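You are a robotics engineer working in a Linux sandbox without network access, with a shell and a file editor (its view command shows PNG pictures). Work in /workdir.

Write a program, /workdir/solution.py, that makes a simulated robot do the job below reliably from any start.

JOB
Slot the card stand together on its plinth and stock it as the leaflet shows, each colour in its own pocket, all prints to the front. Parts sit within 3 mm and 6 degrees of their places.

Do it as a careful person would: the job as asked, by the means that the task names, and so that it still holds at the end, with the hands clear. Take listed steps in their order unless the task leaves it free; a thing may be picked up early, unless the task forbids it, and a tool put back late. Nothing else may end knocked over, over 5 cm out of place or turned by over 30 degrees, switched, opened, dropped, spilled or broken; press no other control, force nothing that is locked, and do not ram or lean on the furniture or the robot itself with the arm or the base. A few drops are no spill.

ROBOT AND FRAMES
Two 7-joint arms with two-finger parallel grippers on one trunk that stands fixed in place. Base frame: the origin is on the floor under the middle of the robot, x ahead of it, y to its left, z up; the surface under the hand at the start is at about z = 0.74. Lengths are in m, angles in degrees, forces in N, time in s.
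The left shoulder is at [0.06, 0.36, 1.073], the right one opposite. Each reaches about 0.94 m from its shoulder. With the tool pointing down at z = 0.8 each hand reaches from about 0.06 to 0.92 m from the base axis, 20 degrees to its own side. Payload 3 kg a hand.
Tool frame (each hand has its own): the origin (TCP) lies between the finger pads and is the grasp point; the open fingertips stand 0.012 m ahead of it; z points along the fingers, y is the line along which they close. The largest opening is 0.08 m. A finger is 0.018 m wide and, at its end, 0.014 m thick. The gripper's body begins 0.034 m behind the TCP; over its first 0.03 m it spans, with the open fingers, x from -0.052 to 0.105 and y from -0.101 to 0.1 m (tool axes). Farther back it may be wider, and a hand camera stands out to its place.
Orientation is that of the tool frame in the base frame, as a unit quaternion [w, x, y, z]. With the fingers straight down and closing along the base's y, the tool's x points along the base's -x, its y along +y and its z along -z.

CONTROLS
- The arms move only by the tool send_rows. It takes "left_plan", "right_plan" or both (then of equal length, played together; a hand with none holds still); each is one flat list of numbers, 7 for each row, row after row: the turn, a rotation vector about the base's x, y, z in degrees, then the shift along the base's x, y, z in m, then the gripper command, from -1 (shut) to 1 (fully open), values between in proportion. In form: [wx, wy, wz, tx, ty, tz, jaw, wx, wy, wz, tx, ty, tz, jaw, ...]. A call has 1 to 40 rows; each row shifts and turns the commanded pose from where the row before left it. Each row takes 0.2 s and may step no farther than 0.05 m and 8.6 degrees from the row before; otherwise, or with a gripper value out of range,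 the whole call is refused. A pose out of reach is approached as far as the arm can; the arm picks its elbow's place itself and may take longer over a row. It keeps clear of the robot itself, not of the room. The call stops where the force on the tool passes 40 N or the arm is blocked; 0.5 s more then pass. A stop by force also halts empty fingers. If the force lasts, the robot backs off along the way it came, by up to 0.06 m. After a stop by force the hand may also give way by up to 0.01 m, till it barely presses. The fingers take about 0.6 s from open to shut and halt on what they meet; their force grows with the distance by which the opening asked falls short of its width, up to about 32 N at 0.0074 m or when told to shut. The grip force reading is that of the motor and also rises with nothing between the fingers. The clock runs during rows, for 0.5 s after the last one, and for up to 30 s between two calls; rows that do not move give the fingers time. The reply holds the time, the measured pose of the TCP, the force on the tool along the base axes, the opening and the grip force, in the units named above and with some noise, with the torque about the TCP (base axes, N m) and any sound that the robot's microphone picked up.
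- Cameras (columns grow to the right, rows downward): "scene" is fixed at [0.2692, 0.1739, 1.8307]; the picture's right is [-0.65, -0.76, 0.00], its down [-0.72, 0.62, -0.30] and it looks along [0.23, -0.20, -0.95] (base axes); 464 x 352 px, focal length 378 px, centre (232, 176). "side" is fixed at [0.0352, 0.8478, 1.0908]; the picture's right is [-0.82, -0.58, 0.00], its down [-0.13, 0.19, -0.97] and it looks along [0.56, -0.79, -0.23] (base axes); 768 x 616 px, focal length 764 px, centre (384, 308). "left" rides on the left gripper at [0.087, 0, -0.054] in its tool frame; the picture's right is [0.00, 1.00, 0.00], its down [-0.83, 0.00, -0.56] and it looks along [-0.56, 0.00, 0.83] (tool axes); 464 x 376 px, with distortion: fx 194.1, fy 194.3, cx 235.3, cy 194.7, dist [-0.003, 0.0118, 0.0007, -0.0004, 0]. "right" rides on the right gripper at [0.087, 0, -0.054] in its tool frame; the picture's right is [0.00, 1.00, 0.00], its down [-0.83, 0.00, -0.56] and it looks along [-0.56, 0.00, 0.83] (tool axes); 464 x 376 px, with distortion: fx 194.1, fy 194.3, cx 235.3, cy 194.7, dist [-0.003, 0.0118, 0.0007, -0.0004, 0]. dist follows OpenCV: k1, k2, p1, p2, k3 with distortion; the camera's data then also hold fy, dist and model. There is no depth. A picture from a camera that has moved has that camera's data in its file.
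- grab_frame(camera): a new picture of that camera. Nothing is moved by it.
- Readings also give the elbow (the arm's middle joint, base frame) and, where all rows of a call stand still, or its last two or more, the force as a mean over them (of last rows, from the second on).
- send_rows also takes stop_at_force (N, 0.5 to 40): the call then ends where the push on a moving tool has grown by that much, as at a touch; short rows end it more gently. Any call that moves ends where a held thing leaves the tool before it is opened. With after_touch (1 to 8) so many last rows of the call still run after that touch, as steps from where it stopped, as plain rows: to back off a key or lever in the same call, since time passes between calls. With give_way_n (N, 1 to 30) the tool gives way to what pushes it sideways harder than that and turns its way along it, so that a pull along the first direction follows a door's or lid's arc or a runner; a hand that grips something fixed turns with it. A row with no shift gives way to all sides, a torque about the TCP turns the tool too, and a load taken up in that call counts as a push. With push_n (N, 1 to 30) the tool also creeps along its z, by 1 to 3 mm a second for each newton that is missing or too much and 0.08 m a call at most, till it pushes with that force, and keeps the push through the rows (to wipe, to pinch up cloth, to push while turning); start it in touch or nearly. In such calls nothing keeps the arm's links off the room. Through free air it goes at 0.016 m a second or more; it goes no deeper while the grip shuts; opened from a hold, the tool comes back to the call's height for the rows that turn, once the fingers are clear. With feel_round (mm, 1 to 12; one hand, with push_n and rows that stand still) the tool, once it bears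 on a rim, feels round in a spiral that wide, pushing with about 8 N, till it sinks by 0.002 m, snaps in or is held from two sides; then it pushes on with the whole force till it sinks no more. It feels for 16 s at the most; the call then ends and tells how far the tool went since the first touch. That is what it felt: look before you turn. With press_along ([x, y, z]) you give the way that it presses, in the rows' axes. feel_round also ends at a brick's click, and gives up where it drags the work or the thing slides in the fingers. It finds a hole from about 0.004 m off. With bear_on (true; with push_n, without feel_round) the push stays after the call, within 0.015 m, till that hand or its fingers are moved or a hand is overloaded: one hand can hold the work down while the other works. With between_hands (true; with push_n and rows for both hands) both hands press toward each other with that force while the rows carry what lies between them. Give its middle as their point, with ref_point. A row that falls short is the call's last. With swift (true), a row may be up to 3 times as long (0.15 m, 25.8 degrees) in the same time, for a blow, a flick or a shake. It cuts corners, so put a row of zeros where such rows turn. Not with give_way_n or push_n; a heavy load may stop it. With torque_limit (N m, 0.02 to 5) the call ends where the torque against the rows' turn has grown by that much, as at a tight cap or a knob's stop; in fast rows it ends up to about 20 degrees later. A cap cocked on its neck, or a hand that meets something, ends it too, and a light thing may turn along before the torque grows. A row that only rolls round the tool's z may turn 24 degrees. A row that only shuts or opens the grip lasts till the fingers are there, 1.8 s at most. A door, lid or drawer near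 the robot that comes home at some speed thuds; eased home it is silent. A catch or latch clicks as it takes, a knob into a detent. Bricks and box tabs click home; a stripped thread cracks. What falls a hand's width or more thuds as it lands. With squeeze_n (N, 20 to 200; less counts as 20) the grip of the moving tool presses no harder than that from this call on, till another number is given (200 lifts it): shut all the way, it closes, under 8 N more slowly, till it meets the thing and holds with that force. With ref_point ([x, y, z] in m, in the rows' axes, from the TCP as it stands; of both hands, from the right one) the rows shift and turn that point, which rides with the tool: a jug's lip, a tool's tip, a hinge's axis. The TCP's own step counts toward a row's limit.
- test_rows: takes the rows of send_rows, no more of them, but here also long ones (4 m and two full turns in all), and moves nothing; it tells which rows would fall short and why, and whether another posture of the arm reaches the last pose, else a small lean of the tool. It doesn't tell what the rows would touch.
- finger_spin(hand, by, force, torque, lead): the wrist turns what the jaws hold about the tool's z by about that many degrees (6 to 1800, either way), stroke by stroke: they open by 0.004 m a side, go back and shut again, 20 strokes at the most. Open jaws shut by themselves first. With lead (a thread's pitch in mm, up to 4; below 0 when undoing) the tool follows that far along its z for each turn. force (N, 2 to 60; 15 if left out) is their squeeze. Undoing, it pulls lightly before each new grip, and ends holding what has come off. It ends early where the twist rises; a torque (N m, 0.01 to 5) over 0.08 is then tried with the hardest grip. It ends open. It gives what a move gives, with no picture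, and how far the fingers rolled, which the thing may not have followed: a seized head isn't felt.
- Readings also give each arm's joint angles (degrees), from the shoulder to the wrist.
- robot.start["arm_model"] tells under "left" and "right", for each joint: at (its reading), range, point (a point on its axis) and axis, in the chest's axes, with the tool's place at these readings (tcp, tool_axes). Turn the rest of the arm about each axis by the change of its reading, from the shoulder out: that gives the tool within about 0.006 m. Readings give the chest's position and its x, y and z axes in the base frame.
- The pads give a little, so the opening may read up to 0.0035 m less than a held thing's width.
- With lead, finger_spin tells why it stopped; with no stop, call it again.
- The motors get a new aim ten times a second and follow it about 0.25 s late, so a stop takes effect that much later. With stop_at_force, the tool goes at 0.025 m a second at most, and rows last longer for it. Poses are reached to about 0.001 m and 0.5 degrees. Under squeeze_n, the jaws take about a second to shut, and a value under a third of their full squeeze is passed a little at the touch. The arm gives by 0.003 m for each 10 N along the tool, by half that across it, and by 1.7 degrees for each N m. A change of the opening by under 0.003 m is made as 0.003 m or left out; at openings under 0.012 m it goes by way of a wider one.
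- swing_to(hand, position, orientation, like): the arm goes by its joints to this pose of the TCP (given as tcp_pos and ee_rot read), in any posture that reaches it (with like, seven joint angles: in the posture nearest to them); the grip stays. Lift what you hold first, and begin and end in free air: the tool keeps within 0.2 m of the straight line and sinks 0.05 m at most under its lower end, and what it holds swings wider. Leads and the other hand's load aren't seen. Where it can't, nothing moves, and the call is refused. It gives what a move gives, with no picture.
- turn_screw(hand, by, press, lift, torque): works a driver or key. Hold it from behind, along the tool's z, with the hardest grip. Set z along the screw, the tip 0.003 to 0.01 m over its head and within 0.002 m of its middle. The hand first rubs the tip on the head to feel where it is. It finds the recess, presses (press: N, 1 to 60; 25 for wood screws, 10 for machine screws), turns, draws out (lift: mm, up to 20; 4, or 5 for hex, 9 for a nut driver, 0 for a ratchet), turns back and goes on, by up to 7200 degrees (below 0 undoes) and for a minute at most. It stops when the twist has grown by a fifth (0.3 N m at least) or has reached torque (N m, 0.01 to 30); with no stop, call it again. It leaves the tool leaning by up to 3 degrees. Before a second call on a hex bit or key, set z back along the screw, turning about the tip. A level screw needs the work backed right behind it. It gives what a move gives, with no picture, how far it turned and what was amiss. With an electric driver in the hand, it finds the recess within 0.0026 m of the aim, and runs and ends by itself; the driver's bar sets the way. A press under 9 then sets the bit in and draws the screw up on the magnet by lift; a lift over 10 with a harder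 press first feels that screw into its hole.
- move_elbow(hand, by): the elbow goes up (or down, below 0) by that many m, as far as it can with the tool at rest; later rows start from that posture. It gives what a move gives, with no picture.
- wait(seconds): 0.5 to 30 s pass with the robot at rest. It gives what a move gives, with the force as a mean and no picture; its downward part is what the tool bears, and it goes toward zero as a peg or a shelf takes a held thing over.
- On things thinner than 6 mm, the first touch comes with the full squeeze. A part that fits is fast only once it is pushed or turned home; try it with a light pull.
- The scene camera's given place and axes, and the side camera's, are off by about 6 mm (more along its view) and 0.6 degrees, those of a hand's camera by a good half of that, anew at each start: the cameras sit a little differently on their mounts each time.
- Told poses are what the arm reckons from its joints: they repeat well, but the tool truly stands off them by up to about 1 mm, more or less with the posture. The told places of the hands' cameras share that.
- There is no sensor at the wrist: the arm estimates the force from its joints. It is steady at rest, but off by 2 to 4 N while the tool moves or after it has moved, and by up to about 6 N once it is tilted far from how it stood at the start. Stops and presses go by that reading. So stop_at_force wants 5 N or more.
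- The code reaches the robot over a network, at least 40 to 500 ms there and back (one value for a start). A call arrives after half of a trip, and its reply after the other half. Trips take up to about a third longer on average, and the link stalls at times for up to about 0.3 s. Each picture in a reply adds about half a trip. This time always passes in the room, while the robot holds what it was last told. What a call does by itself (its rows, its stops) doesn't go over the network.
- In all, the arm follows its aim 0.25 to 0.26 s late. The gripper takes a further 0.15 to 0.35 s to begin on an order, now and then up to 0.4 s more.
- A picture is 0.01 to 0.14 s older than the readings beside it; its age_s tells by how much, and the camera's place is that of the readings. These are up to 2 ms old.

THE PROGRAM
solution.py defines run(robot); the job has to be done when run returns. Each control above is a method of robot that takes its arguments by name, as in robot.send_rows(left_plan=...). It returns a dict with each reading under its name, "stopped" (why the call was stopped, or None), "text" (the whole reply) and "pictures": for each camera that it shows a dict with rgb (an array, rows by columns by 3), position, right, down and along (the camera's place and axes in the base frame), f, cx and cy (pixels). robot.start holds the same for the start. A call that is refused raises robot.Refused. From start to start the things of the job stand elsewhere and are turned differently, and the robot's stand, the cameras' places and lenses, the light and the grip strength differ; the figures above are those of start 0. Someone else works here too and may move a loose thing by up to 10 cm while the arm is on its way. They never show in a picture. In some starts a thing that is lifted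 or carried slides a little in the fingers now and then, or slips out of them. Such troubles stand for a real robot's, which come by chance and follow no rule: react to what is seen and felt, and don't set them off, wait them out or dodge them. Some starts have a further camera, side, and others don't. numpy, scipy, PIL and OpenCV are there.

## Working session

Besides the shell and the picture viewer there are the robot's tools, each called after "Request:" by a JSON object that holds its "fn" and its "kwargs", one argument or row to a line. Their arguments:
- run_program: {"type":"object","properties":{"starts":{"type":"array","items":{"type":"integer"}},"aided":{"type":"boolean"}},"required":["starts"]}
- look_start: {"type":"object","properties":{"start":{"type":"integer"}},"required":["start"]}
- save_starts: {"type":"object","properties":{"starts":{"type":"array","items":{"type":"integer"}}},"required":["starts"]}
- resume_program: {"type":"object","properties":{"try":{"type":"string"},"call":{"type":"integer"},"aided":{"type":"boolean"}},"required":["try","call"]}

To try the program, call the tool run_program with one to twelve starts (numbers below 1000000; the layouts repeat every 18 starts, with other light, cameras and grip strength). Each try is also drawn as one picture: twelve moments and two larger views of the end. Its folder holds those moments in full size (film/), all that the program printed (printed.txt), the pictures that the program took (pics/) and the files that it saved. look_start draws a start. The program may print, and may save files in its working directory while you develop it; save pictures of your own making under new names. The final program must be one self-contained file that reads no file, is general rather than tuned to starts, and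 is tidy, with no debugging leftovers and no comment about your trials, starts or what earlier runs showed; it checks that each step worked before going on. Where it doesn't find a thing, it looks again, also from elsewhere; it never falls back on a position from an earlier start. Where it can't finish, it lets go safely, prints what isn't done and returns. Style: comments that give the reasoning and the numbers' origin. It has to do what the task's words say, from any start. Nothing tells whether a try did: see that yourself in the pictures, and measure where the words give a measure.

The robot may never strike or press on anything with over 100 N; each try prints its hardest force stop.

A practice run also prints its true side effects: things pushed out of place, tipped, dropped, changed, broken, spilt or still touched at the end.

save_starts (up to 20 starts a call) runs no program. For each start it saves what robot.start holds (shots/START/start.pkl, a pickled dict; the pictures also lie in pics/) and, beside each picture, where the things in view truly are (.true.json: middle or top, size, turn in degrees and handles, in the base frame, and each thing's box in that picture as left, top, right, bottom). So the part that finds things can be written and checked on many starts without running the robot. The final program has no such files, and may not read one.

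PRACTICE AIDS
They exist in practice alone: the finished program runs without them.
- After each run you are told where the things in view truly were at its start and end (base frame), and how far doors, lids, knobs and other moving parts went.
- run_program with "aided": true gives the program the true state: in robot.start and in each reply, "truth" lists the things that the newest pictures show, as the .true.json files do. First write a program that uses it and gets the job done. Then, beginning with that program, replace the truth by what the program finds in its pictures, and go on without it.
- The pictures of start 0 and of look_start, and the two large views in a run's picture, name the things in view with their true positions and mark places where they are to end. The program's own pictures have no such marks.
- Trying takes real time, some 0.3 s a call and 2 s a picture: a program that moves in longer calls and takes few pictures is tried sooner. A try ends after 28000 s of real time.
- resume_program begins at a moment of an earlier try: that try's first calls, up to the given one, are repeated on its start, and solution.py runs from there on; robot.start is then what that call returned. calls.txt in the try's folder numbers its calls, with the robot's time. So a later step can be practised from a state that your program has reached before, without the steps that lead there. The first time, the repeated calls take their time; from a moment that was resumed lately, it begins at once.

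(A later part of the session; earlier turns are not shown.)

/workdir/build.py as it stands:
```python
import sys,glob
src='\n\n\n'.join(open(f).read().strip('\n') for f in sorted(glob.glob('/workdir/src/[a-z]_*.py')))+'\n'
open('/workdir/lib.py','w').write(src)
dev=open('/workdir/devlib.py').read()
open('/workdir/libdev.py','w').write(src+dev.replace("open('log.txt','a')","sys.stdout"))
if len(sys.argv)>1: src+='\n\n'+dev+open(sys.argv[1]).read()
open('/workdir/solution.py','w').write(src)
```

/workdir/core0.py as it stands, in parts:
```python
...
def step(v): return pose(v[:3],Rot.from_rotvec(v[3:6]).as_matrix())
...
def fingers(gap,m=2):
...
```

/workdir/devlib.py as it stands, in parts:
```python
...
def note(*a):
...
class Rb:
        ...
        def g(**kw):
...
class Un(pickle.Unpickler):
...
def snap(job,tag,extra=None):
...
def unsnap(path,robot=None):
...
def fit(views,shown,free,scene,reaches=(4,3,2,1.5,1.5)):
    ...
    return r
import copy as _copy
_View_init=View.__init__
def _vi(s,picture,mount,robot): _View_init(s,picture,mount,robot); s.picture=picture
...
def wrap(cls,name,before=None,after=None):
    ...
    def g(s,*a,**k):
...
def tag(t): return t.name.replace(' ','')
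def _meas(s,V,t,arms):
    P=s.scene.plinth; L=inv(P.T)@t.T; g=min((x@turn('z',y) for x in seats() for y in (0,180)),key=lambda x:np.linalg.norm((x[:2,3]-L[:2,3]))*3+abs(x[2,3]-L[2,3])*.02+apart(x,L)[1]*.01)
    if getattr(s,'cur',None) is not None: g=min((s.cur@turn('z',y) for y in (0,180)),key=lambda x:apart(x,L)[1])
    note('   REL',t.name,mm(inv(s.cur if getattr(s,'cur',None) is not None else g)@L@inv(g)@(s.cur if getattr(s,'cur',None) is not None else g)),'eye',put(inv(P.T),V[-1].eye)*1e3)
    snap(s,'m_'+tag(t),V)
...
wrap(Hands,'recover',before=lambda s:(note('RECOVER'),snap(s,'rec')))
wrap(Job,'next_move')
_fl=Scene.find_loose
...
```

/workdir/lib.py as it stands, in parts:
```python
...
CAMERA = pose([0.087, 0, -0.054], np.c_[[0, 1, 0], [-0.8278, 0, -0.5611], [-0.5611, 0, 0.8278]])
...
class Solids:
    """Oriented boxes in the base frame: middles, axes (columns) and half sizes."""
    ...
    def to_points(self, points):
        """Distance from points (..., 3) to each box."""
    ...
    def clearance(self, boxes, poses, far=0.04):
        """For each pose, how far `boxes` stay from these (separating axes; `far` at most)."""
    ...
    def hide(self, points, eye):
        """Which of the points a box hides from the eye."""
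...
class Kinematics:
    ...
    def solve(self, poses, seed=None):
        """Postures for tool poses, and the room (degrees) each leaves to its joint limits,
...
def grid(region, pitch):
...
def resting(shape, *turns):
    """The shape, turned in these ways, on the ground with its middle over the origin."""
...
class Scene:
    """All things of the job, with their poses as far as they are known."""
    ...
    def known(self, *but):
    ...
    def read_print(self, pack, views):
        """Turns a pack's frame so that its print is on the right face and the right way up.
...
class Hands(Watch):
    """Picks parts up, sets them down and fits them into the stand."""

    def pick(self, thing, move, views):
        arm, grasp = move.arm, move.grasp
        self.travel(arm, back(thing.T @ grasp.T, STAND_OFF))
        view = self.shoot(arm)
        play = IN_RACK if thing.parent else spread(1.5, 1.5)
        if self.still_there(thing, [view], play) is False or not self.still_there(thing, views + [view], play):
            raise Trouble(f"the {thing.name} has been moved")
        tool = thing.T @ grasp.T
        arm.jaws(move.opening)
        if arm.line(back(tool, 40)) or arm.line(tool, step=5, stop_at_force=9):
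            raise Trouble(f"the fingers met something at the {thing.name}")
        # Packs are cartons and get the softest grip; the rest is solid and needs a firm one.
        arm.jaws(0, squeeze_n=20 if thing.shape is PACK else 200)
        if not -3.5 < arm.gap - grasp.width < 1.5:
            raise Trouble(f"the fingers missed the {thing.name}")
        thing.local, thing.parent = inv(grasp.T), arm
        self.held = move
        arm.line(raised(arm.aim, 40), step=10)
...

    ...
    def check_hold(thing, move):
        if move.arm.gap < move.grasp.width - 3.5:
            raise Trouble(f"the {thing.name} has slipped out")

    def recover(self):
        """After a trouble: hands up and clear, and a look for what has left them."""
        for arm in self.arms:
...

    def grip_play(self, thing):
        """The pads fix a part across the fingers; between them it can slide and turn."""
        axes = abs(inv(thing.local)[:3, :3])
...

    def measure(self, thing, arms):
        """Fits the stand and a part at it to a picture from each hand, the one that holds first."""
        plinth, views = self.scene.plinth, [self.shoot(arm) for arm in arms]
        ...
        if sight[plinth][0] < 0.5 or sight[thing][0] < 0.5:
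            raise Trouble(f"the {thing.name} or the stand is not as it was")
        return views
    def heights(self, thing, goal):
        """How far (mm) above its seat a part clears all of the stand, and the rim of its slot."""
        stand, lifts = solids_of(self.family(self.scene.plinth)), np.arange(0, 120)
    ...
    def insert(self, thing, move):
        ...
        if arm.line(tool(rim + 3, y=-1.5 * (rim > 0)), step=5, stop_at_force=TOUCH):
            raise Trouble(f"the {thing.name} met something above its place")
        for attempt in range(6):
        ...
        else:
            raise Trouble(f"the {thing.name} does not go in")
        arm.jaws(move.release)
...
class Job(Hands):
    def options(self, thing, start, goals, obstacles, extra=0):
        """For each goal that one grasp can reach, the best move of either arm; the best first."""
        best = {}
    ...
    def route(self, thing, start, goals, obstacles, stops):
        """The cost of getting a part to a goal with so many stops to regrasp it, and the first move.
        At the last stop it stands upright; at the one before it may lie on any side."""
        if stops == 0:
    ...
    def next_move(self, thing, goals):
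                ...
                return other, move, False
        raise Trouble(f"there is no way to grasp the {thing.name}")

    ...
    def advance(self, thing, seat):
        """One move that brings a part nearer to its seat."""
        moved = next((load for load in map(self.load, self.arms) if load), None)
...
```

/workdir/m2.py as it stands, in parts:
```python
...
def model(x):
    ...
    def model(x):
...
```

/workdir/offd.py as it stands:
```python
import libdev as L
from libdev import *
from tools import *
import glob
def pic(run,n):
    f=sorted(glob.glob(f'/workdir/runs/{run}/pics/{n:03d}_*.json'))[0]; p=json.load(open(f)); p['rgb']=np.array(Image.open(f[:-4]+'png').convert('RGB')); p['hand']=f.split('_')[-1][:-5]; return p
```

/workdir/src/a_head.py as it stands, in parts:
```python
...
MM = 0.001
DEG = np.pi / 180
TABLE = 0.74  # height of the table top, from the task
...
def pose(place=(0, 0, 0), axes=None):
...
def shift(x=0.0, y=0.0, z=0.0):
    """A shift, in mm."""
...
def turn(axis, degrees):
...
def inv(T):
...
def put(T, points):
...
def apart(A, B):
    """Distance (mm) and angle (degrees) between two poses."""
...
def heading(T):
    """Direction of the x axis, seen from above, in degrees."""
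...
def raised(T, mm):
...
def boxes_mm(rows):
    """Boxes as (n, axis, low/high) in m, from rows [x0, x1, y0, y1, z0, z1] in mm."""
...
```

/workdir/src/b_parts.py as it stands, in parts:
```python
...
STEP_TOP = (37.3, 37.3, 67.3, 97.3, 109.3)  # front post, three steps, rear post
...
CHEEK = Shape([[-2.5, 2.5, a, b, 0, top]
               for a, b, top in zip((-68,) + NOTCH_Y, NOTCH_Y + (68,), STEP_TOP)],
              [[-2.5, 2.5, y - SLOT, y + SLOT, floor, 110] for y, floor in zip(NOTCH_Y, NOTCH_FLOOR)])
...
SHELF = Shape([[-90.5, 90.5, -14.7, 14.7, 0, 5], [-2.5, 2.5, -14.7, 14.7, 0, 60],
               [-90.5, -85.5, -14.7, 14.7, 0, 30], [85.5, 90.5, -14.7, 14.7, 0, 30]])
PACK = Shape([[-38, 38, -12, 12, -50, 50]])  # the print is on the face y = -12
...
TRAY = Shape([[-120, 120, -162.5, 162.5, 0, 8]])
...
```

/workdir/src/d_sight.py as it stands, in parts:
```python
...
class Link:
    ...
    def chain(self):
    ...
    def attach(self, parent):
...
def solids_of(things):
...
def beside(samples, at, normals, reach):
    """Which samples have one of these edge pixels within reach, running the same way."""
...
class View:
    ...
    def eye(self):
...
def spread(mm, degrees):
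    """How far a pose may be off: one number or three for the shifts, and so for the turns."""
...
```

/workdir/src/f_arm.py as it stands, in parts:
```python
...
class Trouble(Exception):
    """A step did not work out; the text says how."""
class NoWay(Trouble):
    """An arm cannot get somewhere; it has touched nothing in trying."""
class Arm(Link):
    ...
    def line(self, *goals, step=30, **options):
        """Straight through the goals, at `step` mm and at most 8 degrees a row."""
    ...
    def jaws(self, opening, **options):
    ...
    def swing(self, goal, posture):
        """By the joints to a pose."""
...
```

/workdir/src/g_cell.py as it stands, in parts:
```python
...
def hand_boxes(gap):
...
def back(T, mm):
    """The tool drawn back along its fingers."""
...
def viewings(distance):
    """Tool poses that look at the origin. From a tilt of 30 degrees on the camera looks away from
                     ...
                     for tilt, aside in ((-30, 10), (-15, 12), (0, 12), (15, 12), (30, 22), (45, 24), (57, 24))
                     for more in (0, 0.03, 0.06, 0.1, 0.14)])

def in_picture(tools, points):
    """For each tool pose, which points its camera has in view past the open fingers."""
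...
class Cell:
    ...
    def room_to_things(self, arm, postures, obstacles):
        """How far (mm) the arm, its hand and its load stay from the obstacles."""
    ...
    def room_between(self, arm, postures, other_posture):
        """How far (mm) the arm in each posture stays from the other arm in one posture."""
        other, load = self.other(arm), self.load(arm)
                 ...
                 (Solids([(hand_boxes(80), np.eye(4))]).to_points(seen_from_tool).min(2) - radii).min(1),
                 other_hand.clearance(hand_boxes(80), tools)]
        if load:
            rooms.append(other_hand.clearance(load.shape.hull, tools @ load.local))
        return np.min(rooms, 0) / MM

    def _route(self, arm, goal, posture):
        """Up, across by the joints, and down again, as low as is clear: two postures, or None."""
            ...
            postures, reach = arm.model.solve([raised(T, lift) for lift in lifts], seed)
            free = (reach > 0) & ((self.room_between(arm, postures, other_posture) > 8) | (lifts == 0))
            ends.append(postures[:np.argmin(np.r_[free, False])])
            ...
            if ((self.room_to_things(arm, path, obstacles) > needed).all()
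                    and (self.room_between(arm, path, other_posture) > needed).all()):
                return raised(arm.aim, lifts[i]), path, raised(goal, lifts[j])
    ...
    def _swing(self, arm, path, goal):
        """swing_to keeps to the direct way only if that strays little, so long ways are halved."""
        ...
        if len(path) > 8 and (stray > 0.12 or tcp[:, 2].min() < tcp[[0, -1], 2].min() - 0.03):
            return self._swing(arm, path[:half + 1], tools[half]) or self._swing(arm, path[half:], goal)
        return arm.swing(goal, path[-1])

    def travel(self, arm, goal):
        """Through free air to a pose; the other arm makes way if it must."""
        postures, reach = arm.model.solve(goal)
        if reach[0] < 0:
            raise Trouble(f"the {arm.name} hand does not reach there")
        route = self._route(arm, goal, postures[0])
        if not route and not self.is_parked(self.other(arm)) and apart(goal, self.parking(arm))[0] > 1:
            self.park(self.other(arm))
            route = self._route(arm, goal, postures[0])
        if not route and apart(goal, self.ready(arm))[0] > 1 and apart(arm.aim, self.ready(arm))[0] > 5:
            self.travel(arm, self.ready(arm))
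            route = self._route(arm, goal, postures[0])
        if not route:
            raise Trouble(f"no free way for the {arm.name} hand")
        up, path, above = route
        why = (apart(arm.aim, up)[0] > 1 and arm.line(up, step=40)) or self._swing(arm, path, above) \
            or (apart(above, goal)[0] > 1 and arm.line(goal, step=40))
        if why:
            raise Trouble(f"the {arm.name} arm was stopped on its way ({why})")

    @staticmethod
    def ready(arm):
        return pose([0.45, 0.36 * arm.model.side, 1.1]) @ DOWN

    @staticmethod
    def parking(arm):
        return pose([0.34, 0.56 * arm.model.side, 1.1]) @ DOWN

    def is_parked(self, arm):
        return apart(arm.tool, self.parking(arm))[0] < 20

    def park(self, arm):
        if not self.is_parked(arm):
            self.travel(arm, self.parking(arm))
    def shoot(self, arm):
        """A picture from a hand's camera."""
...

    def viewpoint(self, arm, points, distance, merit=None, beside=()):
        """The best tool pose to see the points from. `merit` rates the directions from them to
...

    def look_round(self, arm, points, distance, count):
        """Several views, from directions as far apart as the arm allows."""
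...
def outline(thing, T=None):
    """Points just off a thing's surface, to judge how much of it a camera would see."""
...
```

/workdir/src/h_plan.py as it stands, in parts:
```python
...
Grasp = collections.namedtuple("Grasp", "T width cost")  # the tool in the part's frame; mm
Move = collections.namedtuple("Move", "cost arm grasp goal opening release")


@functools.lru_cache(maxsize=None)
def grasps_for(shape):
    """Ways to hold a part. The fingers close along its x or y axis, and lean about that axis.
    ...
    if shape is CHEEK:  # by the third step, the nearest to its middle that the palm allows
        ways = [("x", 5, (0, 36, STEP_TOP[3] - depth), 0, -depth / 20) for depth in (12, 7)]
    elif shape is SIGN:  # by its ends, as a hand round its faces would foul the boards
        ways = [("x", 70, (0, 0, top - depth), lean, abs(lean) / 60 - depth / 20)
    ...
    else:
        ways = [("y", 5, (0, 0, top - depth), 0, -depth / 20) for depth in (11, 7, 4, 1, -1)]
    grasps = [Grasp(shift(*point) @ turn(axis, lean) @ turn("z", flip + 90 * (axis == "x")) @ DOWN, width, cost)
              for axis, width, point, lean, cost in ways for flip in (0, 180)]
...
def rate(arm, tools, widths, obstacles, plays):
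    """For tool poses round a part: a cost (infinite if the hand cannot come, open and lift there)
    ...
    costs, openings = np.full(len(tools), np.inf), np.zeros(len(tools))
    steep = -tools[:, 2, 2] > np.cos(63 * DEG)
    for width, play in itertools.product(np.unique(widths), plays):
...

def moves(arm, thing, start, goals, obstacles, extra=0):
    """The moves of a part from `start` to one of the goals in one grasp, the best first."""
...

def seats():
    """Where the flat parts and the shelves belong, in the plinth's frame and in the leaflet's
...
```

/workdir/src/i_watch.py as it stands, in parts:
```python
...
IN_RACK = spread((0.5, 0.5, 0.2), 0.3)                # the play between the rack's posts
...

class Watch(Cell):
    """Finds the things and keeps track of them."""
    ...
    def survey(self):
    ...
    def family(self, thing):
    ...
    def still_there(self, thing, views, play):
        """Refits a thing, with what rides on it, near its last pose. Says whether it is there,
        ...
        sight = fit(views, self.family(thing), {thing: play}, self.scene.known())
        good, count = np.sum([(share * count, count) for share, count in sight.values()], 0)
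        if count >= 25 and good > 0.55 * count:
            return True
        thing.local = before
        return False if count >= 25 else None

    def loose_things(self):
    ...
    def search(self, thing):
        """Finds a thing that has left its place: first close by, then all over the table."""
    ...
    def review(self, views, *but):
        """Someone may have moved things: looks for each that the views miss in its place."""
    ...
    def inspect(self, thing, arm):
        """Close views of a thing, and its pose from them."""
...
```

```bash
cd /workdir; grep -l "145\] TROUBLE" runs/016*/log.txt; awk -F'[][]' '$2>=132 && $2<=200' runs/016_start7/log.txt | grep -v "pack:\|shelf" | cut -c1-190 | head -70
```

```text
runs/016_start7/log.txt
[132]    send_ l 4  t 246.1 [486.  -80.5 885.7] F [-0.5, -0.9, -0.3] gap 14.8 
[134]     fit 2 plinth:0.99/334 cheek 1:0.92/168 | plinth[ 0.47 -0.07  0.13 -0.02 -0.01  0.05] cheek 1[-0.09 -0.43 -0.15 -0.07 -0.14 -0.09] Link[-0.25 -0.22  0.78  0.11 -0.05  0.04]
[134]    REL cheek 1 [ 0.13 -0.3  -0.16 -0.24 -0.15  0.19] eye [337.66  25.66 238.54]
[134] ADVANCE cheek 2
[134]   inspect cheek 2 left
[135]    swing l 0  t 251.9 [580.4 336.7 926.2] F [0.8, -0.6, 0.0] gap 14.8 
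[136]    send_ l 1  t 253.8 [580.3 336.7 926.2] F [0.8, -0.6, 0.0] gap 80.2 
[137]     fit 1 rack:0.41/70 price sign:1.00/2 board 1:0.98/56 board 2:1.00/85 board 3:1.00/131 board 4:1.00/145 cheek 2:1.00/90 | rack[ 0.34  0.32 -0.1   0.04  0.01  0.02]
[137]     fit 1 cheek 2:1.00/90 | cheek 2[ 0.04 -0.02 -0.01 -0.04  0.02 -0.01]
[137]   pick cheek 2 left cost 0.6 w 5 open 23 at [ 0.  36.  85.4] dir [ 0.  0. -1.] lean [ 0.  0. -1.]
[138]    swing l 0  t 256.1 [585.7 322.1 889.2] F [-0.6, -0.7, -0.7] gap 80.2 
[139]     fit 1 cheek 2:1.00/124 | cheek 2[ 0.23 -0.06  0.04 -0.01  0.11  0.1 ]
[139]     fit 2 cheek 2:1.00/215 | cheek 2[-0.06 -0.03 -0.   -0.08 -0.04 -0.02]
[140]    send_ l 1  t 258.7 [585.6 321.9 889.4] F [-0.5, -1.7, -0.7] gap 22.8 
[141]    send_ l 1  t 259.9 [585.6 321.8 875.1] F [-0.4, -0.1, -0.8] gap 22.8 
[142]    send_ l 9 {'stop_at_force': 9} t 262.6 [585.1 322.3 834.2] F [0.7, -0.9, -1.1] gap 22.8 
[143]    send_ l 1 {'squeeze_n': 200} t 264.1 [585.1 322.3 834.3] F [0.9, -0.6, -1.0] gap 4.9 
[144]    send_ l 4  t 265.9 [585.3 321.6 874.4] F [-0.9, -0.8, -1.7] gap 4.9 
[144]   heights (np.int64(18), np.int64(12))
[145]    send_ l 3  t 267.8 [584.9 321.8 965.1] F [-0.7, -0.3, -1.0] gap 0.0 stopped in row 3 (left hand): the held thing left the tool; the commanded pose is now the measured one stopped in
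[145] TROUBLE in insert : the left arm was stopped on its way (stopped in row 3 (left hand): the held thing left the tool; the commanded pose is now the measured one)
[145] RECOVER
[146]    send_ l 4  t 269.5 [ 584.5  322.  1014.7] F [0.5, 0.3, -1.4] gap 0.0 
[146]   SEARCH cheek 2
[147]    swing l 0  t 271.2 [ 563.3  379.6 1003.3] F [-0.1, -0.1, -1.2] gap 0.0 
[148]    send_ l 1  t 273.0 [ 563.3  379.1 1003.8] F [0.1, 0.1, -0.9] gap 80.2 
[150]    swing l 0  t 276.3 [609.9 164.5 926.4] F [-0.6, 1.2, 0.0] gap 80.2 
[152]    swing l 0  t 281.2 [684.3 447.5 952.6] F [-0.5, -0.4, -1.2] gap 80.2 
[153]     fit 3 cheek 2:0.91/155 | cheek 2[-0.39  0.25 -0.33  0.01  1.22  0.1 ]
[153]    FIND cheek 2 True (array([577.99, 351.75, 802.26]), array([-0., -0.,  1.]))
[153] ADVANCE cheek 2
[153]   inspect cheek 2 left
[154]    swing l 0  t 286.4 [588.1 296.5 897.4] F [-1.2, 0.1, -0.1] gap 80.2 
[156]    swing l 0  t 291.6 [623.8 342.9 896.2] F [-0.3, 0.4, 0.4] gap 80.2 
[157]     fit 2 cheek 2:0.98/225 | cheek 2[ 0.01 -0.08  0.69  0.29  0.11  0.14]
[157]   pick cheek 2 left cost 0.6 w 5 open 23 at [ 0.  36.  85.4] dir [ 0.  0. -1.] lean [ 0. -0. -1.]
[158]    swing l 0  t 296.2 [586.5 316.7 888.9] F [-0.1, 0.7, 0.1] gap 80.2 
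[159]     fit 1 cheek 2:1.00/124 | cheek 2[ 0.1  -0.03  0.86 -0.19 -0.04  0.04]
[159]     fit 3 cheek 2:0.98/349 | cheek 2[ 0.04  0.06 -0.84  0.2  -0.07 -0.07]
[160]    send_ l 1  t 298.7 [586.5 316.7 888.8] F [-0.1, 0.9, 0.1] gap 22.8 
[161]    send_ l 1  t 299.9 [585.9 316.9 874.7] F [-1.0, -0.6, -1.5] gap 22.8 
[162]    send_ l 8 {'stop_at_force': 9} t 302.4 [586.1 316.9 833.7] F [-0.1, 0.6, 0.7] gap 22.8 
[163]    send_ l 1 {'squeeze_n': 200} t 303.9 [586.2 316.9 833.8] F [0.0, 0.6, 0.7] gap 4.9 
[164]    send_ l 5  t 305.9 [586.3 317.  873.3] F [-0.6, -0.6, -1.6] gap 4.9 
[164]   heights (np.int64(18), np.int64(12))
[165]    send_ l 3  t 307.6 [586.6 316.7 964. ] F [0.5, 0.1, -1.8] gap 4.9 
[166]    swing l 0  t 310.9 [517.3  54.7 954.4] F [-0.8, 0.8, -0.7] gap 4.9 
[167]    send_ l 3  t 312.5 [516.9  55.6 864.7] F [-0.8, 1.0, 0.6] gap 4.9 
[168]    swing r 0  t 314.4 [458.9 -92.2 990.8] F [0.0, 0.6, -0.9] gap 80.2 
[170]     fit 2 plinth:0.97/324 cheek 2:0.92/203 cheek 1:0.96/244 | plinth[-0.08  0.3   0.07 -0.01 -0.02  0.03] cheek 2[ 0.49 -0.62  0.05 -0.34 -0.1   0.11] Link[ 0.17 -0.5   0.23  0.09 -0.1
[170]    REL cheek 2 [ 0.16 -1.03 33.12 -0.16 -0.08  0.18] eye [197.9   26.47 239.27]
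[171]    send_ l 1  t 317.0 [516.1  55.8 849.9] F [-1.0, -0.1, -0.3] gap 4.9 
[172]    send_ l 1 {'stop_at_force': 6} t 318.2 [516.4  56.  846.6] F [-1.3, -0.4, -0.6] gap 4.9 
[174]     fit 2 plinth:0.97/311 cheek 2:0.96/198 cheek 1:0.94/156 | plinth[-0.03  0.04 -0.31 -0.01 -0.02  0.  ] cheek 2[-0.04  0.01  0.1   0.18  0.07  0.03] Link[ 0.24 -0.3   0.02  0.07 -0.1
[174]    REL cheek 2 [ 0.07 -1.61 15.46  0.03  0.01  0.21] eye [198.24  26.32 239.26]
[175]    send_ l 2  t 321.1 [517.8  55.7 844.9] F [-1.2, -0.3, -1.0] gap 4.9 
[176]    send_ l 10 {'stop_at_force': 6} t 324.0 [517.7  55.6 831. ] F [-0.7, -0.3, -0.5] gap 4.9 stopped in row 10 (left hand): the force on the tool changed by as much as was asked; the co
[177]    send_ l 1  t 325.4 [517.7  55.6 830.9] F [-0.9, -0.2, -0.2] gap 14.8 
[178]    send_ l 4  t 327.1 [517.7  55.7 885.8] F [-0.3, -0.3, -0.8] gap 14.8 
[180]     fit 2 plinth:0.97/295 cheek 2:0.99/170 cheek 1:0.93/308 | plinth[ 0.36 -0.14  0.36 -0.02 -0.02  0.  ] cheek 2[-0.03  0.24 -0.22  0.01 -0.02  0.  ] Link[ 0.2  -0.6   0.34  0.03 -0.1
[180]    REL cheek 2 [-0.01 -0.22 -0.39 -0.09  0.09  0.21] eye [198.13  26.34 239.25]
[180] ADVANCE board 1
[180]   inspect board 1 right
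[181]    swing l 0  t 332.3 [ 339.3  559.9 1100.3] F [-0.3, 1.0, -1.3] gap 14.8 
[182]    swing r 0  t 335.2 [377.8 280.9 911.1] F [-0.5, 0.5, -1.5] gap 80.2 
[183]     fit 1 rack:0.68/84 price sign:1.00/37 board 1:0.99/98 board 2:0.86/123 board 3:1.00/118 board 4:0.99/144 | rack[-0.29  0.42 -0.01 -0.   -0.1  -0.17]
[183]     fit 1 board 1:0.99/98 | board 1[ 0.13  0.02 -0.03  0.01 -0.08 -0.07]
[183]   pick board 1 right cost 2.6 w 5 open 15 at [ 0.  0. 59.] dir [ 0.  0. -1.] lean [ 0. -0. -1.]
[184]    swing r 0  t 340.0 [359.  303.7 863. ] F [1.1, -0.3, 0.3] gap 80.2 
[185]     fit 1 board 1:1.00/106 | board 1[-0.   -0.24 -0.02  0.09 -0.01 -0.04]
```

```bash
cd /workdir; python - <<'E'
def sub(p,*pairs):
    s=open(p).read()
    for a,b in pairs:
        assert a in s,(p,a[:60]); s=s.replace(a,b)
    open(p,'w').write(s)
def cut(p,a,b,new):
    s=open(p).read(); i=s.index(a); j=s.index(b,i) if b else len(s); open(p,'w').write(s[:i]+new+s[j:])
G='src/g_cell.py'
sub(G,('''        """How far (mm) the arm in each posture stays from the other arm in one posture."""''',
'''        """How far (mm) the arm in each posture stays from the other arm in one posture, beyond
        the 40 mm that the robot itself insists on."""'''),
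('''                 other_hand.clearance(hand_boxes(80), tools)]
        if load:
            rooms.append(other_hand.clearance(load.shape.hull, tools @ load.local))
        return np.min(rooms, 0) / MM
''','''                 other_hand.clearance(hand_boxes(80), tools, 0.08)]
        if load:
            rooms.append(other_hand.clearance(load.shape.hull, tools @ load.local) + 0.03)
        return np.min(rooms, 0) / MM - 40
'''),
("(self.room_between(arm, postures, other_posture) > 8) | (lifts == 0)","(self.room_between(arm, postures, other_posture) > 0) | (lifts == 0)"),
("(self.room_between(arm, path, other_posture) > needed).all()","(self.room_between(arm, path, other_posture) > needed - 20).all()"),
("for more in (0, 0.03, 0.06, 0.1, 0.14)","for more in (0, 0.03, 0.06, 0.1, 0.14, 0.19)"))
cut(G,"            return self._swing(arm, path[:half + 1]","    @staticmethod\n    def ready",'''            self._swing(arm, path[:half + 1], tools[half])
            self._swing(arm, path[half:], goal)
        else:
            arm.swing(goal, path[-1])

    def go(self, arm, goal):
        """Through free air to a pose. Says whether there was a way."""
        postures, reach = arm.model.solve(goal)
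        route = reach[0] > 0 and self._route(arm, goal, postures[0])
        if not route:
            return False
        up, path, above = route
        try:
            if apart(arm.aim, up)[0] > 1:
                arm.line(up, step=40)
            self._swing(arm, path, above)
            if apart(above, goal)[0] > 1:
                arm.line(goal, step=40)
        except NoWay:
            return False
        return True

    def travel(self, arm, goal):
        """Like go, but if need be the other arm makes way, and this one goes by open space."""
        other = self.other(arm)
        if self.go(arm, goal):
            return
        if not self.is_parked(other) and self.go_round(other, self.parking(other)) and self.go(arm, goal):
            return
        if not self.go_round(arm, goal):
            raise NoWay(f"there is no free way for the {arm.name} hand")

    def go_round(self, arm, goal):
        return self.go(arm, goal) or (self.go(arm, self.ready(arm)) and self.go(arm, goal))

''')
cut(G,"    def viewpoint(","    def look_round",'''    def viewpoints(self, arm, points, distance, merit=None, beside=()):
        """Tool poses to see the points from, the best first. `merit` rates the directions from
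        them to the camera, and `beside` lists postures that the other arm is going to take."""
        middle = points.mean(0)
        tools = pose(middle) @ viewings(distance)
        postures, reach = arm.model.solve(tools)
        obstacles, some = self.obstacles(), np.nonzero(reach > 8)[0]
        if len(some):
            some = some[self.room_to_things(arm, postures[some], obstacles) > 22]
        for posture in beside:
            if len(some):
                some = some[self.room_between(arm, postures[some], posture) > 5]
        hiding = [obstacles] + [Solids([(hand_boxes(30), T)]) for posture in beside[:1]
                                for T in self.other(arm).model.chain(posture)[0]]
        scores = []
        for i, seen in zip(some, in_picture(tools[some], points)):
            sight = put(tools[i], CAMERA[:3, 3]) - middle
            seen &= ~np.any([solids.hide(points, middle + sight) for solids in hiding], 0)
            effort = abs(postures[i] - arm.joints).max() / np.pi + max(0, 25 - reach[i]) / 50
            scores.append(2 * seen.mean() - 5 * np.linalg.norm(sight) - 0.4 * effort
                          + (merit(sight / np.linalg.norm(sight)) if merit else 0))
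        return tools[some[np.argsort(scores)[::-1]]]

    def look_at(self, arm, points, distance, merit=None, beside=()):
        """A picture of the points. With `beside`, the other arm is busy and stays where it is."""
        for rank, tool in enumerate(self.viewpoints(arm, points, distance, merit, beside)[:40]):
            try:
                if rank == 0 and not len(beside):
                    self.travel(arm, tool)
                elif not (self.go_round if rank % 8 == 7 else self.go)(arm, tool):
                    continue
            except NoWay:
                continue
            if arm.opening < 80 and not self.load(arm):
                arm.jaws(80)
            return self.shoot(arm)
        raise NoWay(f"the {arm.name} camera cannot get a view")

''')

P='src/h_plan.py'
cut(P,"def moves(","def seats",'''def moves(arm, thing, start, goals, obstacles):
    """The moves of a part from `start` to one of the goals in one grasp, the best first.
    Without a start, the arm has the part in its hand."""
    if start is None:
        grasps = [Grasp(inv(thing.local), arm.width, 0)] * (thing.parent is arm)
    else:
        grasps = grasps_for(thing.shape)
    holds, widths = np.array([g.T for g in grasps]).reshape(-1, 4, 4), np.array([g.width for g in grasps])
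    goals = np.asarray(goals)
    suits = (-(goals[:, None, 2, :3] * holds[:, :3, 2]).sum(2) > STEEP).any(0)
    costs, openings = np.where(suits, [g.cost for g in grasps], np.inf), np.zeros(len(grasps))
    if start is not None:
        more, openings[suits] = rate(arm, start @ holds[suits], widths[suits], obstacles, (18, 10, 6))
        costs[suits] += more
    best = [i for i in np.argsort(costs)[:max(3000 // len(goals), 24)] if costs[i] < np.inf]
    if not best:
        return []
    pairs = np.array(list(itertools.product(best, range(len(goals)))))
    more, releases = rate(arm, goals[pairs[:, 1]] @ holds[pairs[:, 0]], widths[pairs[:, 0]], obstacles, (10, 6))
    total = costs[pairs[:, 0]] + more
    return [Move(total[k], arm, grasps[pairs[k, 0]], goals[pairs[k, 1]], openings[pairs[k, 0]], releases[k])
            for k in np.argsort(total)[:200] if total[k] < np.inf]


''')
sub(P,("-tools[:, 2, 2] > np.cos(63 * DEG)","-tools[:, 2, 2] > STEEP"),
('''opening release")
''','''opening release")
STEEP = np.cos(63 * DEG)  # tilted farther from straight down, the wrist comes near the table
'''),
('''        ways = [("x", 5, (0, 36, STEP_TOP[3] - depth), 0, -depth / 20) for depth in (12, 7)]
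''','''        ways = [("x", 5, (0, 36, STEP_TOP[3] - depth), lean, abs(lean) / 20 - depth / 20)
                for depth in (12, 7) for lean in (0, 15, -15, 30, -30)]
'''),
('''        ways = [("y", 5, (0, 0, top - depth), 0, -depth / 20) for depth in (11, 7, 4, 1, -1)]
''','''        ways = [("y", 5, (x, 0, top - depth), lean, abs(x) / 25 + abs(lean) / 20 - depth / 20)
                for depth in (11, 7, 4, 1, -1) for x in (0, 30, -30, 60, -60) for lean in (0, 15, -15)]
'''))

E
cat > src/j_job.py <<'E'
# ---------------------------------------------------------------- handling the parts

STAND_OFF = 55  # mm before a grasp; no part reaches more than 30 mm past the TCP toward the palm
TOUCH = 6       # N; the force reading strays by up to 4 N while the arm moves


class Hands(Watch):
    """Picks parts up, sets them down and fits them into the stand."""

    def pick(self, thing, move, views):
        arm, grasp = move.arm, move.grasp
        self.travel(arm, back(thing.T @ grasp.T, STAND_OFF))
        view = self.shoot(arm)
        play = IN_RACK if thing.parent is self.scene.rack else spread(1.5, 1.5)
        if self.still_there(thing, [view], play) is False or not self.still_there(thing, views + [view], play):
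            raise Trouble(f"the {thing.name} has been moved")
        tool = thing.T @ grasp.T
        arm.jaws(move.opening)
        arm.line(back(tool, 40))
        if arm.line(tool, step=5, stop_at_force=9):
            raise Trouble(f"the fingers met something at the {thing.name}")
        # Packs are cartons and get the softest grip; the rest is solid and needs a firm one.
        arm.width = grasp.width
        arm.jaws(0, squeeze_n=20 if thing.shape is PACK else 200)
        if not arm.holds:
            raise Trouble(f"the fingers missed the {thing.name}")
        thing.local, thing.parent = inv(grasp.T), arm
        arm.line(raised(arm.aim, 40), step=10)
        self.check_hold(thing)

    @staticmethod
    def check_hold(thing):
        if not thing.parent.holds:
            raise Trouble(f"the {thing.name} has slipped out")

    def recover(self):
        """After a trouble: hands up and clear, and a look for what has left them."""
        for arm in self.arms:
            load = self.load(arm)
            if load and not arm.holds:
                load.attach(None)
                arm.line(raised(arm.aim, 50), step=15)
                self.search(load)
            elif self.room_to_things(arm, arm.joints, self.obstacles())[0] > 12:
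                continue
            elif load:
                lifts = [raised(arm.aim, mm) for mm in range(10, 140, 10)]
                room = self.room_to_things(arm, arm.model.solve(lifts, arm.joints)[0], self.obstacles())
                arm.line(lifts[np.argmax(room > 12)], step=8)
            else:
                arm.jaws(max(arm.opening, min(arm.gap + 10, 80)))
                arm.line(back(arm.aim, STAND_OFF), step=10)

    @staticmethod
    def grip_play(thing):
        """The pads fix a part across the fingers; between them it can slide and turn."""
        axes = abs(inv(thing.local)[:3, :3])
        play = spread((2.5, 0.4, 2.5), (0.25, 3, 0.25))
        return np.r_[axes @ play[:3], axes @ play[3:]]

    def find_in_hand(self, thing, views):
        """A part can slide in the fingers by more than a fit spans, so several guesses compete."""
        guess, trials = thing.local, []
        for slide in [np.eye(4), turn("y", 7), turn("y", -7)] + [
                shift(x, 0, z) for x, z in ((5, 0), (-5, 0), (0, 5), (0, 10), (0, -4))]:
            thing.local = slide @ guess
            share, count = fit(views, [thing], {thing: self.grip_play(thing)}, self.scene.known(), (4, 3, 1.5))[thing]
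            trials.append((share + 0.03 * (not trials), thing.local))
            if trials[0][0] > 0.96:
                break
        thing.local = max(trials, key=lambda trial: trial[0])[1]

    def measure(self, thing, arms, play=None):
        """Fits the stand and a part at it to a picture from each hand, the one that holds first."""
        plinth, views = self.scene.plinth, [self.shoot(arm) for arm in arms]
        seated = [part for part in self.family(plinth) if part is not plinth and part is not thing]
        places = [part.local for part in seated]
        free = {plinth: spread((1.5, 1.5, 0.3), (0.05, 0.05, 0.7)),
                thing: self.grip_play(thing) if play is None else play,
                views[1].stand: spread(1, 0.15), **{part: spread(0.3, 0.2) for part in seated}}
        sight = fit(views, [plinth, thing] + seated, free, self.scene.known())
        if play is None and sight[thing][0] < 0.85:
            self.find_in_hand(thing, views)
            sight = fit(views, [plinth, thing] + seated, free, self.scene.known(), (2, 1.5, 1.5))
        for part, place in zip(seated, places):
            part.local = place
        if share_of([sight[part] for part in seated + [plinth]]) < 0.55:
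            raise Trouble("the stand is not as it was")
        if sight[thing][0] < 0.5:
            raise Trouble(f"the {thing.name} is not as it should be")
        return views

    def heights(self, thing, goal):
        """How far (mm) above its seat a part clears all of the stand, and the rim of its slot."""
        stand, lifts = solids_of(self.family(self.scene.plinth)), np.arange(0, 130)
        plinth = self.scene.plinth.T
        over = stand.clearance(thing.shape.boxes, [raised(plinth @ goal, lift) for lift in lifts])
        aside = stand.clearance(thing.shape.boxes, [plinth @ shift(2, -4.5, lift) @ goal for lift in lifts])
        return lifts[np.argmax(over > 6 * MM)], lifts[np.argmax(aside > 0)]

    def post_watcher(self, thing, goal, tools):
        """The holding hand sees the part edge-on; the other one looks across its fingers."""
        arm, across = thing.parent, tools[0][:3, 1]
        postures = arm.model.solve(tools, arm.joints)[0]
        marks = outline(thing, tools[0] @ thing.local)
        marks = marks[np.argsort(-abs((marks - marks.mean(0)) @ np.cross(across, [0, 0, 1])))[:len(marks) // 2]]
        front = -goal[:3, 1]
        return self.look_at(self.other(arm), marks, 0.18, beside=postures,
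                            merit=lambda d: 2 * min(d @ front if thing.shape is PACK else abs(d @ across), 0.65))

    def insert(self, thing, move):
        arm, plinth = move.arm, self.scene.plinth
        arms, goal = (arm, self.other(arm)), inv(plinth.T) @ move.goal
        clear, rim = self.heights(thing, goal)

        def tool(up, x=0.0, y=0.0):
            return plinth.T @ shift(x, y, up) @ goal @ inv(thing.local)

        def height():
            foot = thing.shape.low * [0, 0, 1]
            return (put(inv(plinth.T @ goal) @ thing.T, foot) - foot)[2] / MM

        self.travel(arm, tool(clear + 15))
        self.check_hold(thing)
        self.post_watcher(thing, move.goal, [tool(rim), tool(0), tool(clear + 15), back(tool(0), STAND_OFF)])
        views = self.measure(thing, arms)
        if thing.shape is PACK:
            before = thing.local
            self.scene.read_print(thing, views)
            if apart(before, thing.local)[1] > 90:
                raise Trouble(f"the {thing.name} is the wrong way round")
        # Risers and boards behind a part rise higher than those before it, so it first keeps shy of them.
        arm.line(tool(clear, y=-1.5))
        if arm.line(tool(rim + 3, y=-1.5), step=5, stop_at_force=TOUCH):
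            raise Trouble(f"the {thing.name} met something above its place")
        for _ in range(6):
            self.measure(thing, arms)
            arm.line(tool(rim + 3), tool(rim + 1.5))
            arm.line(tool(-5), step=2, stop_at_force=TOUCH)
            if height() > 2.5:
                self.measure(thing, arms)
            if height() < 2.5:
                break
            arm.line(raised(arm.aim, rim + 3 - height()), step=5)
        else:
            raise Trouble(f"the {thing.name} does not go in")
        self.check_hold(thing)
        arm.jaws(move.release)
        thing.attach(plinth)
        arm.line(back(arm.aim, STAND_OFF), step=15)
        self.measure(thing, arms, seat_play(thing))

    def set_down(self, thing, move):
        arm = move.arm
        self.travel(arm, raised(move.goal, 25) @ inv(thing.local))
        self.check_hold(thing)
        self.find_in_hand(thing, [self.shoot(arm)])
        tool = move.goal @ inv(thing.local)
        arm.line(raised(tool, 12))
        arm.line(raised(tool, -8), step=3, stop_at_force=TOUCH)
        arm.jaws(move.release)
        thing.attach(None)
        arm.line(back(arm.aim, STAND_OFF), step=15)


def seat_play(thing):
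    """How far a part that was let go in its place can be off, by the room round it."""
    if thing.shape is PACK:
        return spread((2, 2, 1), (2, 1, 1.5))
    return spread((1.5, 0.6, 1), 0.7) if thing.shape is SHELF else spread((0.6, 0.6, 1), 0.7)


# ---------------------------------------------------------------- planning the moves

# In the plinth's frame: what the finished stand takes up, and where the hands work at it.
STAND_SPACE = boxes_mm([[-104, 104, -92, 92, 1, 200]])
WORK_SPACE = boxes_mm([[-150, 150, -270, 110, -16, 200]])


class Planner(Hands):
    def options(self, thing, start, goals, obstacles):
        """For each goal that one grasp can reach, the best move of either arm; the best first."""
        best = {}
        for move in sorted((m for arm in self.arms for m in moves(arm, thing, start, goals, obstacles)),
                           key=lambda move: move.cost):
            best.setdefault(move.goal.tobytes(), move)
        return list(best.values())

    def spots(self, thing):
        """Places with much room round them, on the tray or on the table between the things."""
        scene = self.scene
        bases = [base for base in (scene.tray, scene.rack, scene.plinth) if base.local is not None]
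        hull = cv2.convexHull(np.float32(np.concatenate([put(b.T, b.shape.corners)[:, :2] for b in bases])))
        places = np.array([[x, y, TABLE + 0.01] for x, y in grid(Scene.REGION, 0.015).reshape(-1, 2)
                           if cv2.pointPolygonTest(hull, (x, y), True) > 0.03])
        room = np.minimum(solids_of(scene.known(thing, scene.tray)).to_points(places).min(1),
                          Solids([(WORK_SPACE, scene.plinth.T)]).to_points(places).min(1) + 0.04)
        inside = self.on_tray(places)
        places[:, 2] = TABLE + TRAY.high[2] * (inside > 0)
        score = np.where(abs(inside) > 0.03, np.minimum(room, 0.15) + 0.3 * np.minimum(abs(inside), 0.07), 0)
        chosen = []
        while len(chosen) < 4 and score.max() > 0.06:
            chosen.append(places[score.argmax()])
            score[np.linalg.norm(places - chosen[-1], axis=1) < 0.09] = 0
        return chosen

    def on_tray(self, points):
        """How far inside the tray's edge the points lie."""
        return np.min(TRAY.high[:2] - abs(put(inv(self.scene.tray.T), points)[..., :2]), -1)

    def rest_poses(self, thing, turns):
        """Poses for a part to be left in, level and clear of everything."""
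        obstacles, poses = self.obstacles(thing, self.scene.tray), []
        for spot, rest, yaw in itertools.product(self.spots(thing), resting(thing.shape, *turns), range(0, 360, 30)):
            T = pose(spot) @ turn("z", yaw + heading(self.scene.tray.T)) @ rest
            inside = self.on_tray(put(T, thing.shape.corners))
            level = inside.min() > 0 if spot[2] > TABLE else inside.max() < -0.01
            if level and obstacles.clearance(thing.shape.hull, raised(T, 12))[0] > 10 * MM:
                poses.append(T)
        return poses

    def route(self, thing, start, goals, obstacles, stops):
        """The cost of getting a part to a goal with so many stops to regrasp it, and the first move.
        At the last stop it stands upright; at the one before it may lie on any side."""
        if stops == 0:
            return next(((move.cost, move) for move in self.options(thing, start, goals, obstacles)), (np.inf, None))
        turns = [np.eye(4)] if stops == 1 else [turn("x", 90), turn("x", -90)] + [
            turn("y", angle) for angle in (90, -90) if thing.shape is PACK]
        rests, routes = self.rest_poses(thing, turns), []
        for move in (self.options(thing, start, rests, obstacles) if rests else [])[:12 * stops]:
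            routes.append((move.cost + self.route(thing, move.goal, goals, obstacles, stops - 1)[0], move))
            if sum(cost < np.inf for cost, _ in routes) == 3:
                break
        return min(routes, key=lambda route: route[0], default=(np.inf, None))

    def start_of(self, thing):
        return None if thing.parent in self.arms else thing.T

    def first_move(self, thing, goals, *without):
        """The first move of the shortest good route, or None."""
        obstacles, start = self.obstacles(thing, *without), self.start_of(thing)
        direct, move = self.route(thing, start, goals, obstacles, 0)
        # Beyond a cost of 5, a grasp is close to what the arm or the gaps allow.
        for stops in (1, 2) if direct > 5 and thing not in self.scene.racked else ():
            cost, other = self.route(thing, start, goals, obstacles, stops)
            if min(cost, direct) < np.inf:
                return move if direct < cost - 1 else other
        return move

    def aside(self, thing, *without):
        """A move that gets a part out of the way, or None."""
        obstacles = self.obstacles(thing, *without)
        for turns in ([np.eye(4)], [turn("x", 90), turn("x", -90), turn("y", 90), turn("y", -90), turn("y", 180)]):
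            rests = [T for T in self.rest_poses(thing, turns) if apart(T, thing.T)[0] > 50 or thing.parent]
            for move in self.options(thing, self.start_of(thing), rests, obstacles) if rests else []:
                return move
        return None

    def unblock(self, thing, plan, depth=2):
        """The part to move first, and its move: `plan` for the thing itself if that gives one,
        else a neighbour without which it would."""
        move = plan()
        if move:
            return thing, move
        others = [other for other in self.loose_things() if other is not thing]
        places = [thing.T[:3, 3], self.scene.plinth.T[:3, 3]]
        others.sort(key=lambda other: np.linalg.norm(other.T[:3, 3] - places, axis=1).min())
        for count in (1, 2, 3, 5) if depth and not thing.parent in self.arms else ():
            for blockers in itertools.combinations(others[:max(count, 5 - count)], count):
                if plan(*blockers):
                    for other in blockers:
                        with contextlib.suppress(NoWay):
                            return self.unblock(other, functools.partial(self.aside, other), depth - 1)
        raise NoWay(f"there is no way to grasp the {thing.name}")

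    def next_move(self, thing, seat):
        """The part to move next so as to seat this one, and its move."""
        held = next((load for load in map(self.load, self.arms) if load), None)
        stand = Solids([(STAND_SPACE, self.scene.plinth.T)])
        strays = [other for other in self.loose_things()
                  if other is not thing and stand.clearance(other.shape.boxes, other.T)[0] < 0]
        if held is thing or not (held or strays):
            return self.unblock(thing, functools.partial(self.first_move, thing, self.goals(thing, seat)))
        stray = held or max(strays, key=lambda other: other.T[2, 3])
        return self.unblock(stray, functools.partial(self.aside, stray))

    def goals(self, thing, seat):
        both_ways = thing in self.scene.boards + self.scene.shelves
        return [self.scene.plinth.T @ seat @ turn("z", yaw) for yaw in (0, 180)[:1 + both_ways]]


# ---------------------------------------------------------------- the job

class Job(Planner):
    def is_seated(self, thing, seat):
        middle = pose(thing.shape.middle)
        return thing.parent is self.scene.plinth and any(
            mm < 2.6 and degrees < 4.5 for mm, degrees in
            (apart(goal @ middle, thing.T @ middle) for goal in self.goals(thing, seat)))

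    def advance(self, thing, seat):
        """One move that brings a part nearer to its seat."""
        moved, move = self.next_move(thing, seat)
        if moved.parent not in self.arms:
            views = self.inspect(moved, move.arm)
            self.review(views, moved)
            seen, (moved, move) = moved, self.next_move(thing, seat)
            self.pick(moved, move, views if moved is seen else self.inspect(moved, move.arm))
        if moved is thing and any(apart(move.goal, goal)[0] < 10 for goal in self.goals(thing, seat)):
            self.insert(thing, move)
            if self.is_seated(thing, seat) and thing in self.scene.racked:
                # A slot leaves less play than the measurement has error.
                thing.local = min((seat, seat @ turn("z", 180)), key=lambda T: apart(T, thing.local)[1])
        else:
            self.set_down(moved, move)

    def install(self, thing, seat):
        troubles = 0
        for _ in range(14):
            try:
                self.advance(thing, seat)
            except Trouble:
                troubles += 1
                if troubles > 5:
                    raise
                self.recover()
            if self.is_seated(thing, seat):
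                return
        raise Trouble(f"the {thing.name} does not come to sit in its place")

    def steps(self):
        """Parts and their seats in the leaflet's order. Where it leaves a choice, among the shelves
        and between the packs of a row, the one that is easiest to get at comes first."""
        scene, places = self.scene, seats()
        yield from zip(scene.cheeks + scene.boards, places)
        shelves = list(scene.shelves)
        for seat in places[8:5:-1]:
            shelf, _ = self.easiest([(shelf, seat) for shelf in shelves])
            shelves.remove(shelf)
            yield shelf, seat
        yield scene.sign, places[9]
        for row in (0, 2, 4):
            pair = list(zip(self.stock[row:row + 2], places[10 + row:]))
            first = self.easiest(pair)
            yield from sorted(pair, key=lambda step: step[0] is not first[0])

    def easiest(self, steps):
        return min(steps, key=lambda step: self.route(step[0], step[0].T, self.goals(*step), self.obstacles(step[0]), 0)[0])
E
python - <<'E'
def sub(p,*pairs):
    s=open(p).read()
    for a,b in pairs:
        assert a in s,(p,a[:60]); s=s.replace(a,b)
    open(p,'w').write(s)
sub('/workdir/src/a_head.py',("import copy\n","import contextlib\nimport copy\n"))
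sub('/workdir/src/i_watch.py',("class Watch(Cell):",'''def share_of(sights):
    """The share of all their edge samples that fits of several things bore out."""
    return sum(share * count for share, count in sights) / max(sum(count for _, count in sights), 1)


class Watch(Cell):'''),
('''        good, count = np.sum([(share * count, count) for share, count in sight.values()], 0)
        if count >= 25 and good > 0.55 * count:
            return True
        thing.local = before
        return False if count >= 25 else None
''','''        enough = sum(count for _, count in sight.values()) >= 25
        if enough and share_of(sight.values()) > 0.55:
            return True
        thing.local = before
        return False if enough else None
'''))
sub('/workdir/devlib.py',("def _meas(s,V,t,arms):","def _meas(s,V,t,arms,play=None):"),("wrap(Job,'next_move')","wrap(Planner,'next_move'); wrap(Planner,'aside',after=lambda s,r,t,*w:note('  aside',t.name,bool(r))); wrap(Hands,'find_in_hand',before=lambda s,t,V:note('  FINDHAND'))"))
E
cat > x4.py <<'E'
def run(robot):
    robot=Rb(robot); J=Job(robot); t0=time.time()
    try:
        V=J.survey(); snap(J,'survey',V)
        for t,seat in J.steps():
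            try: J.install(t,seat)
            except Trouble as e:
                note(traceback.format_exc()); print('NOT',t.name,e); note('NOT',t.name)
                if t.shape is CHEEK or any(map(J.load,J.arms)): break
        for a in J.arms: J.park(a)
    except Exception as e: note(traceback.format_exc()); print('EXC',repr(e)[:100])
    note('END',time.time()-t0)
E
python build.py x4.py; cat > t2.py <<'E'
from offd import *
import time
L.note=lambda *a:None
for f,name,k in (('016_start7/s0441_adv_pricesign','sign',9),('016_start7/s0360_adv_shelf2','shelf 2',8)):
    J,_=unsnap(f'runs/{f}.pkl'); S=J.scene; t=next(t for t in S.things if name in t.name); t0=time.time()
    m,mv=J.next_move(t,seats()[k]); print(m.name,mv.cost,mv.arm.name,mv.goal[:3,3],time.time()-t0,J.spots(m))
E
python t2.py; bash det.sh 2>&1 | tail -22
```

```text
7 P [7.4, 0.1] L ([0.7, -0.01], -90) pybrgp R [0.9, 0.2] 2.0
    7 pi re ye gr bl pu sh sh sh [ 0.44 -0.31] 11.4
8 P [2.1, 0.1] L ([0.7, 0.13], -89) pybrgp R [1.0, 0.4] 1.8
    8 pi re ye gr bl pu sh sh sh**2 4/0** [ 0.44 -0.26] 11.3
9 P [4.5, 0.1] L ([0.76, 0.01], -84) pybrgp R [0.7, 0.2] 2.2
    9 pi re ye gr bl pu sh sh sh**7 3/0** [ 0.49 -0.26] 11.6
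10 P [5.6, 0.2] L ([0.74, 0.12], -90) pybrgp R [0.3, 0.4] 2.0
    10 pi re ye gr bl pu sh sh sh [ 0.49 -0.21] 11.6
11 P [3.9, 0.3] L ([0.76, 0.06], -84) pybrgp R [0.6, 0.3] 2.1
    11 pi re ye gr bl pu sh sh sh [ 0.49 -0.21] 12.0
12 P [19.1, 89.8] L ([0.81, -0.0], -84) pybrgp R [1.1, 0.2] 1.7
    12 pi re ye gr bl pu sh sh**2 2/0** sh [ 0.54 -0.31] 11.7
13 P [1.3, 0.2] L ([0.73, 0.05], -88) pybrgp R [1.0, 0.5] 1.9
    13 pi re ye gr bl pu sh sh sh**1 9/12** [ 0.49 -0.21] 12.2
14 P [7.7, 0.6] L ([0.83, 0.06], -92) pybrgp R [2.0, 0.5] 1.9
    14 pi re ye gr bl pu sh sh sh [ 0.59 -0.21] 11.7
15 P [4.4, 0.1] L ([0.75, 0.04], -90) pybrgp R [1.0, 0.5] 2.0
    15 pi re ye gr bl pu sh sh sh [ 0.49 -0.31] 12.4
16 P [5.9, 0.3] L ([0.72, 0.0], -85) pybrgp R [1.9, 0.2] 1.9
    16 pi re ye gr bl pu sh sh sh [ 0.44 -0.31] 11.6
17 P [2.9, 0.1] L ([0.7, -0.02], -88) pybrgp R [1.9, 0.1] 1.9
    17 pi re ye gr bl pu sh sh sh [ 0.44 -0.31] 11.5Traceback (most recent call last):
  File "/workdir/t2.py", line 6, in <module>
    m,mv=J.next_move(t,seats()[k]); print(m.name,mv.cost,mv.arm.name,mv.goal[:3,3],time.time()-t0,J.spots(m))
         ~~~~~~~~~~~^^^^^^^^^^^^^^
  File "/workdir/libdev.py", line 1877, in g
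    try: r=f(s,*a,**k)
           ~^^^^^^^^^^
  File "/workdir/libdev.py", line 1734, in next_move
    return self.unblock(thing, functools.partial(self.first_move, thing, self.goals(thing, seat)))
           ~~~~~~~~~~~~^^^^^^^^^^^^^^^^^^^^^^^^^^^^^^^^^^^^^^^^^^^^^^^^^^^^^^^^^^^^^^^^^^^^^^^^^^^
  File "/workdir/libdev.py", line 1725, in unblock
    raise NoWay(f"there is no way to grasp the {thing.name}")
libdev.NoWay: there is no way to grasp the price sign
```

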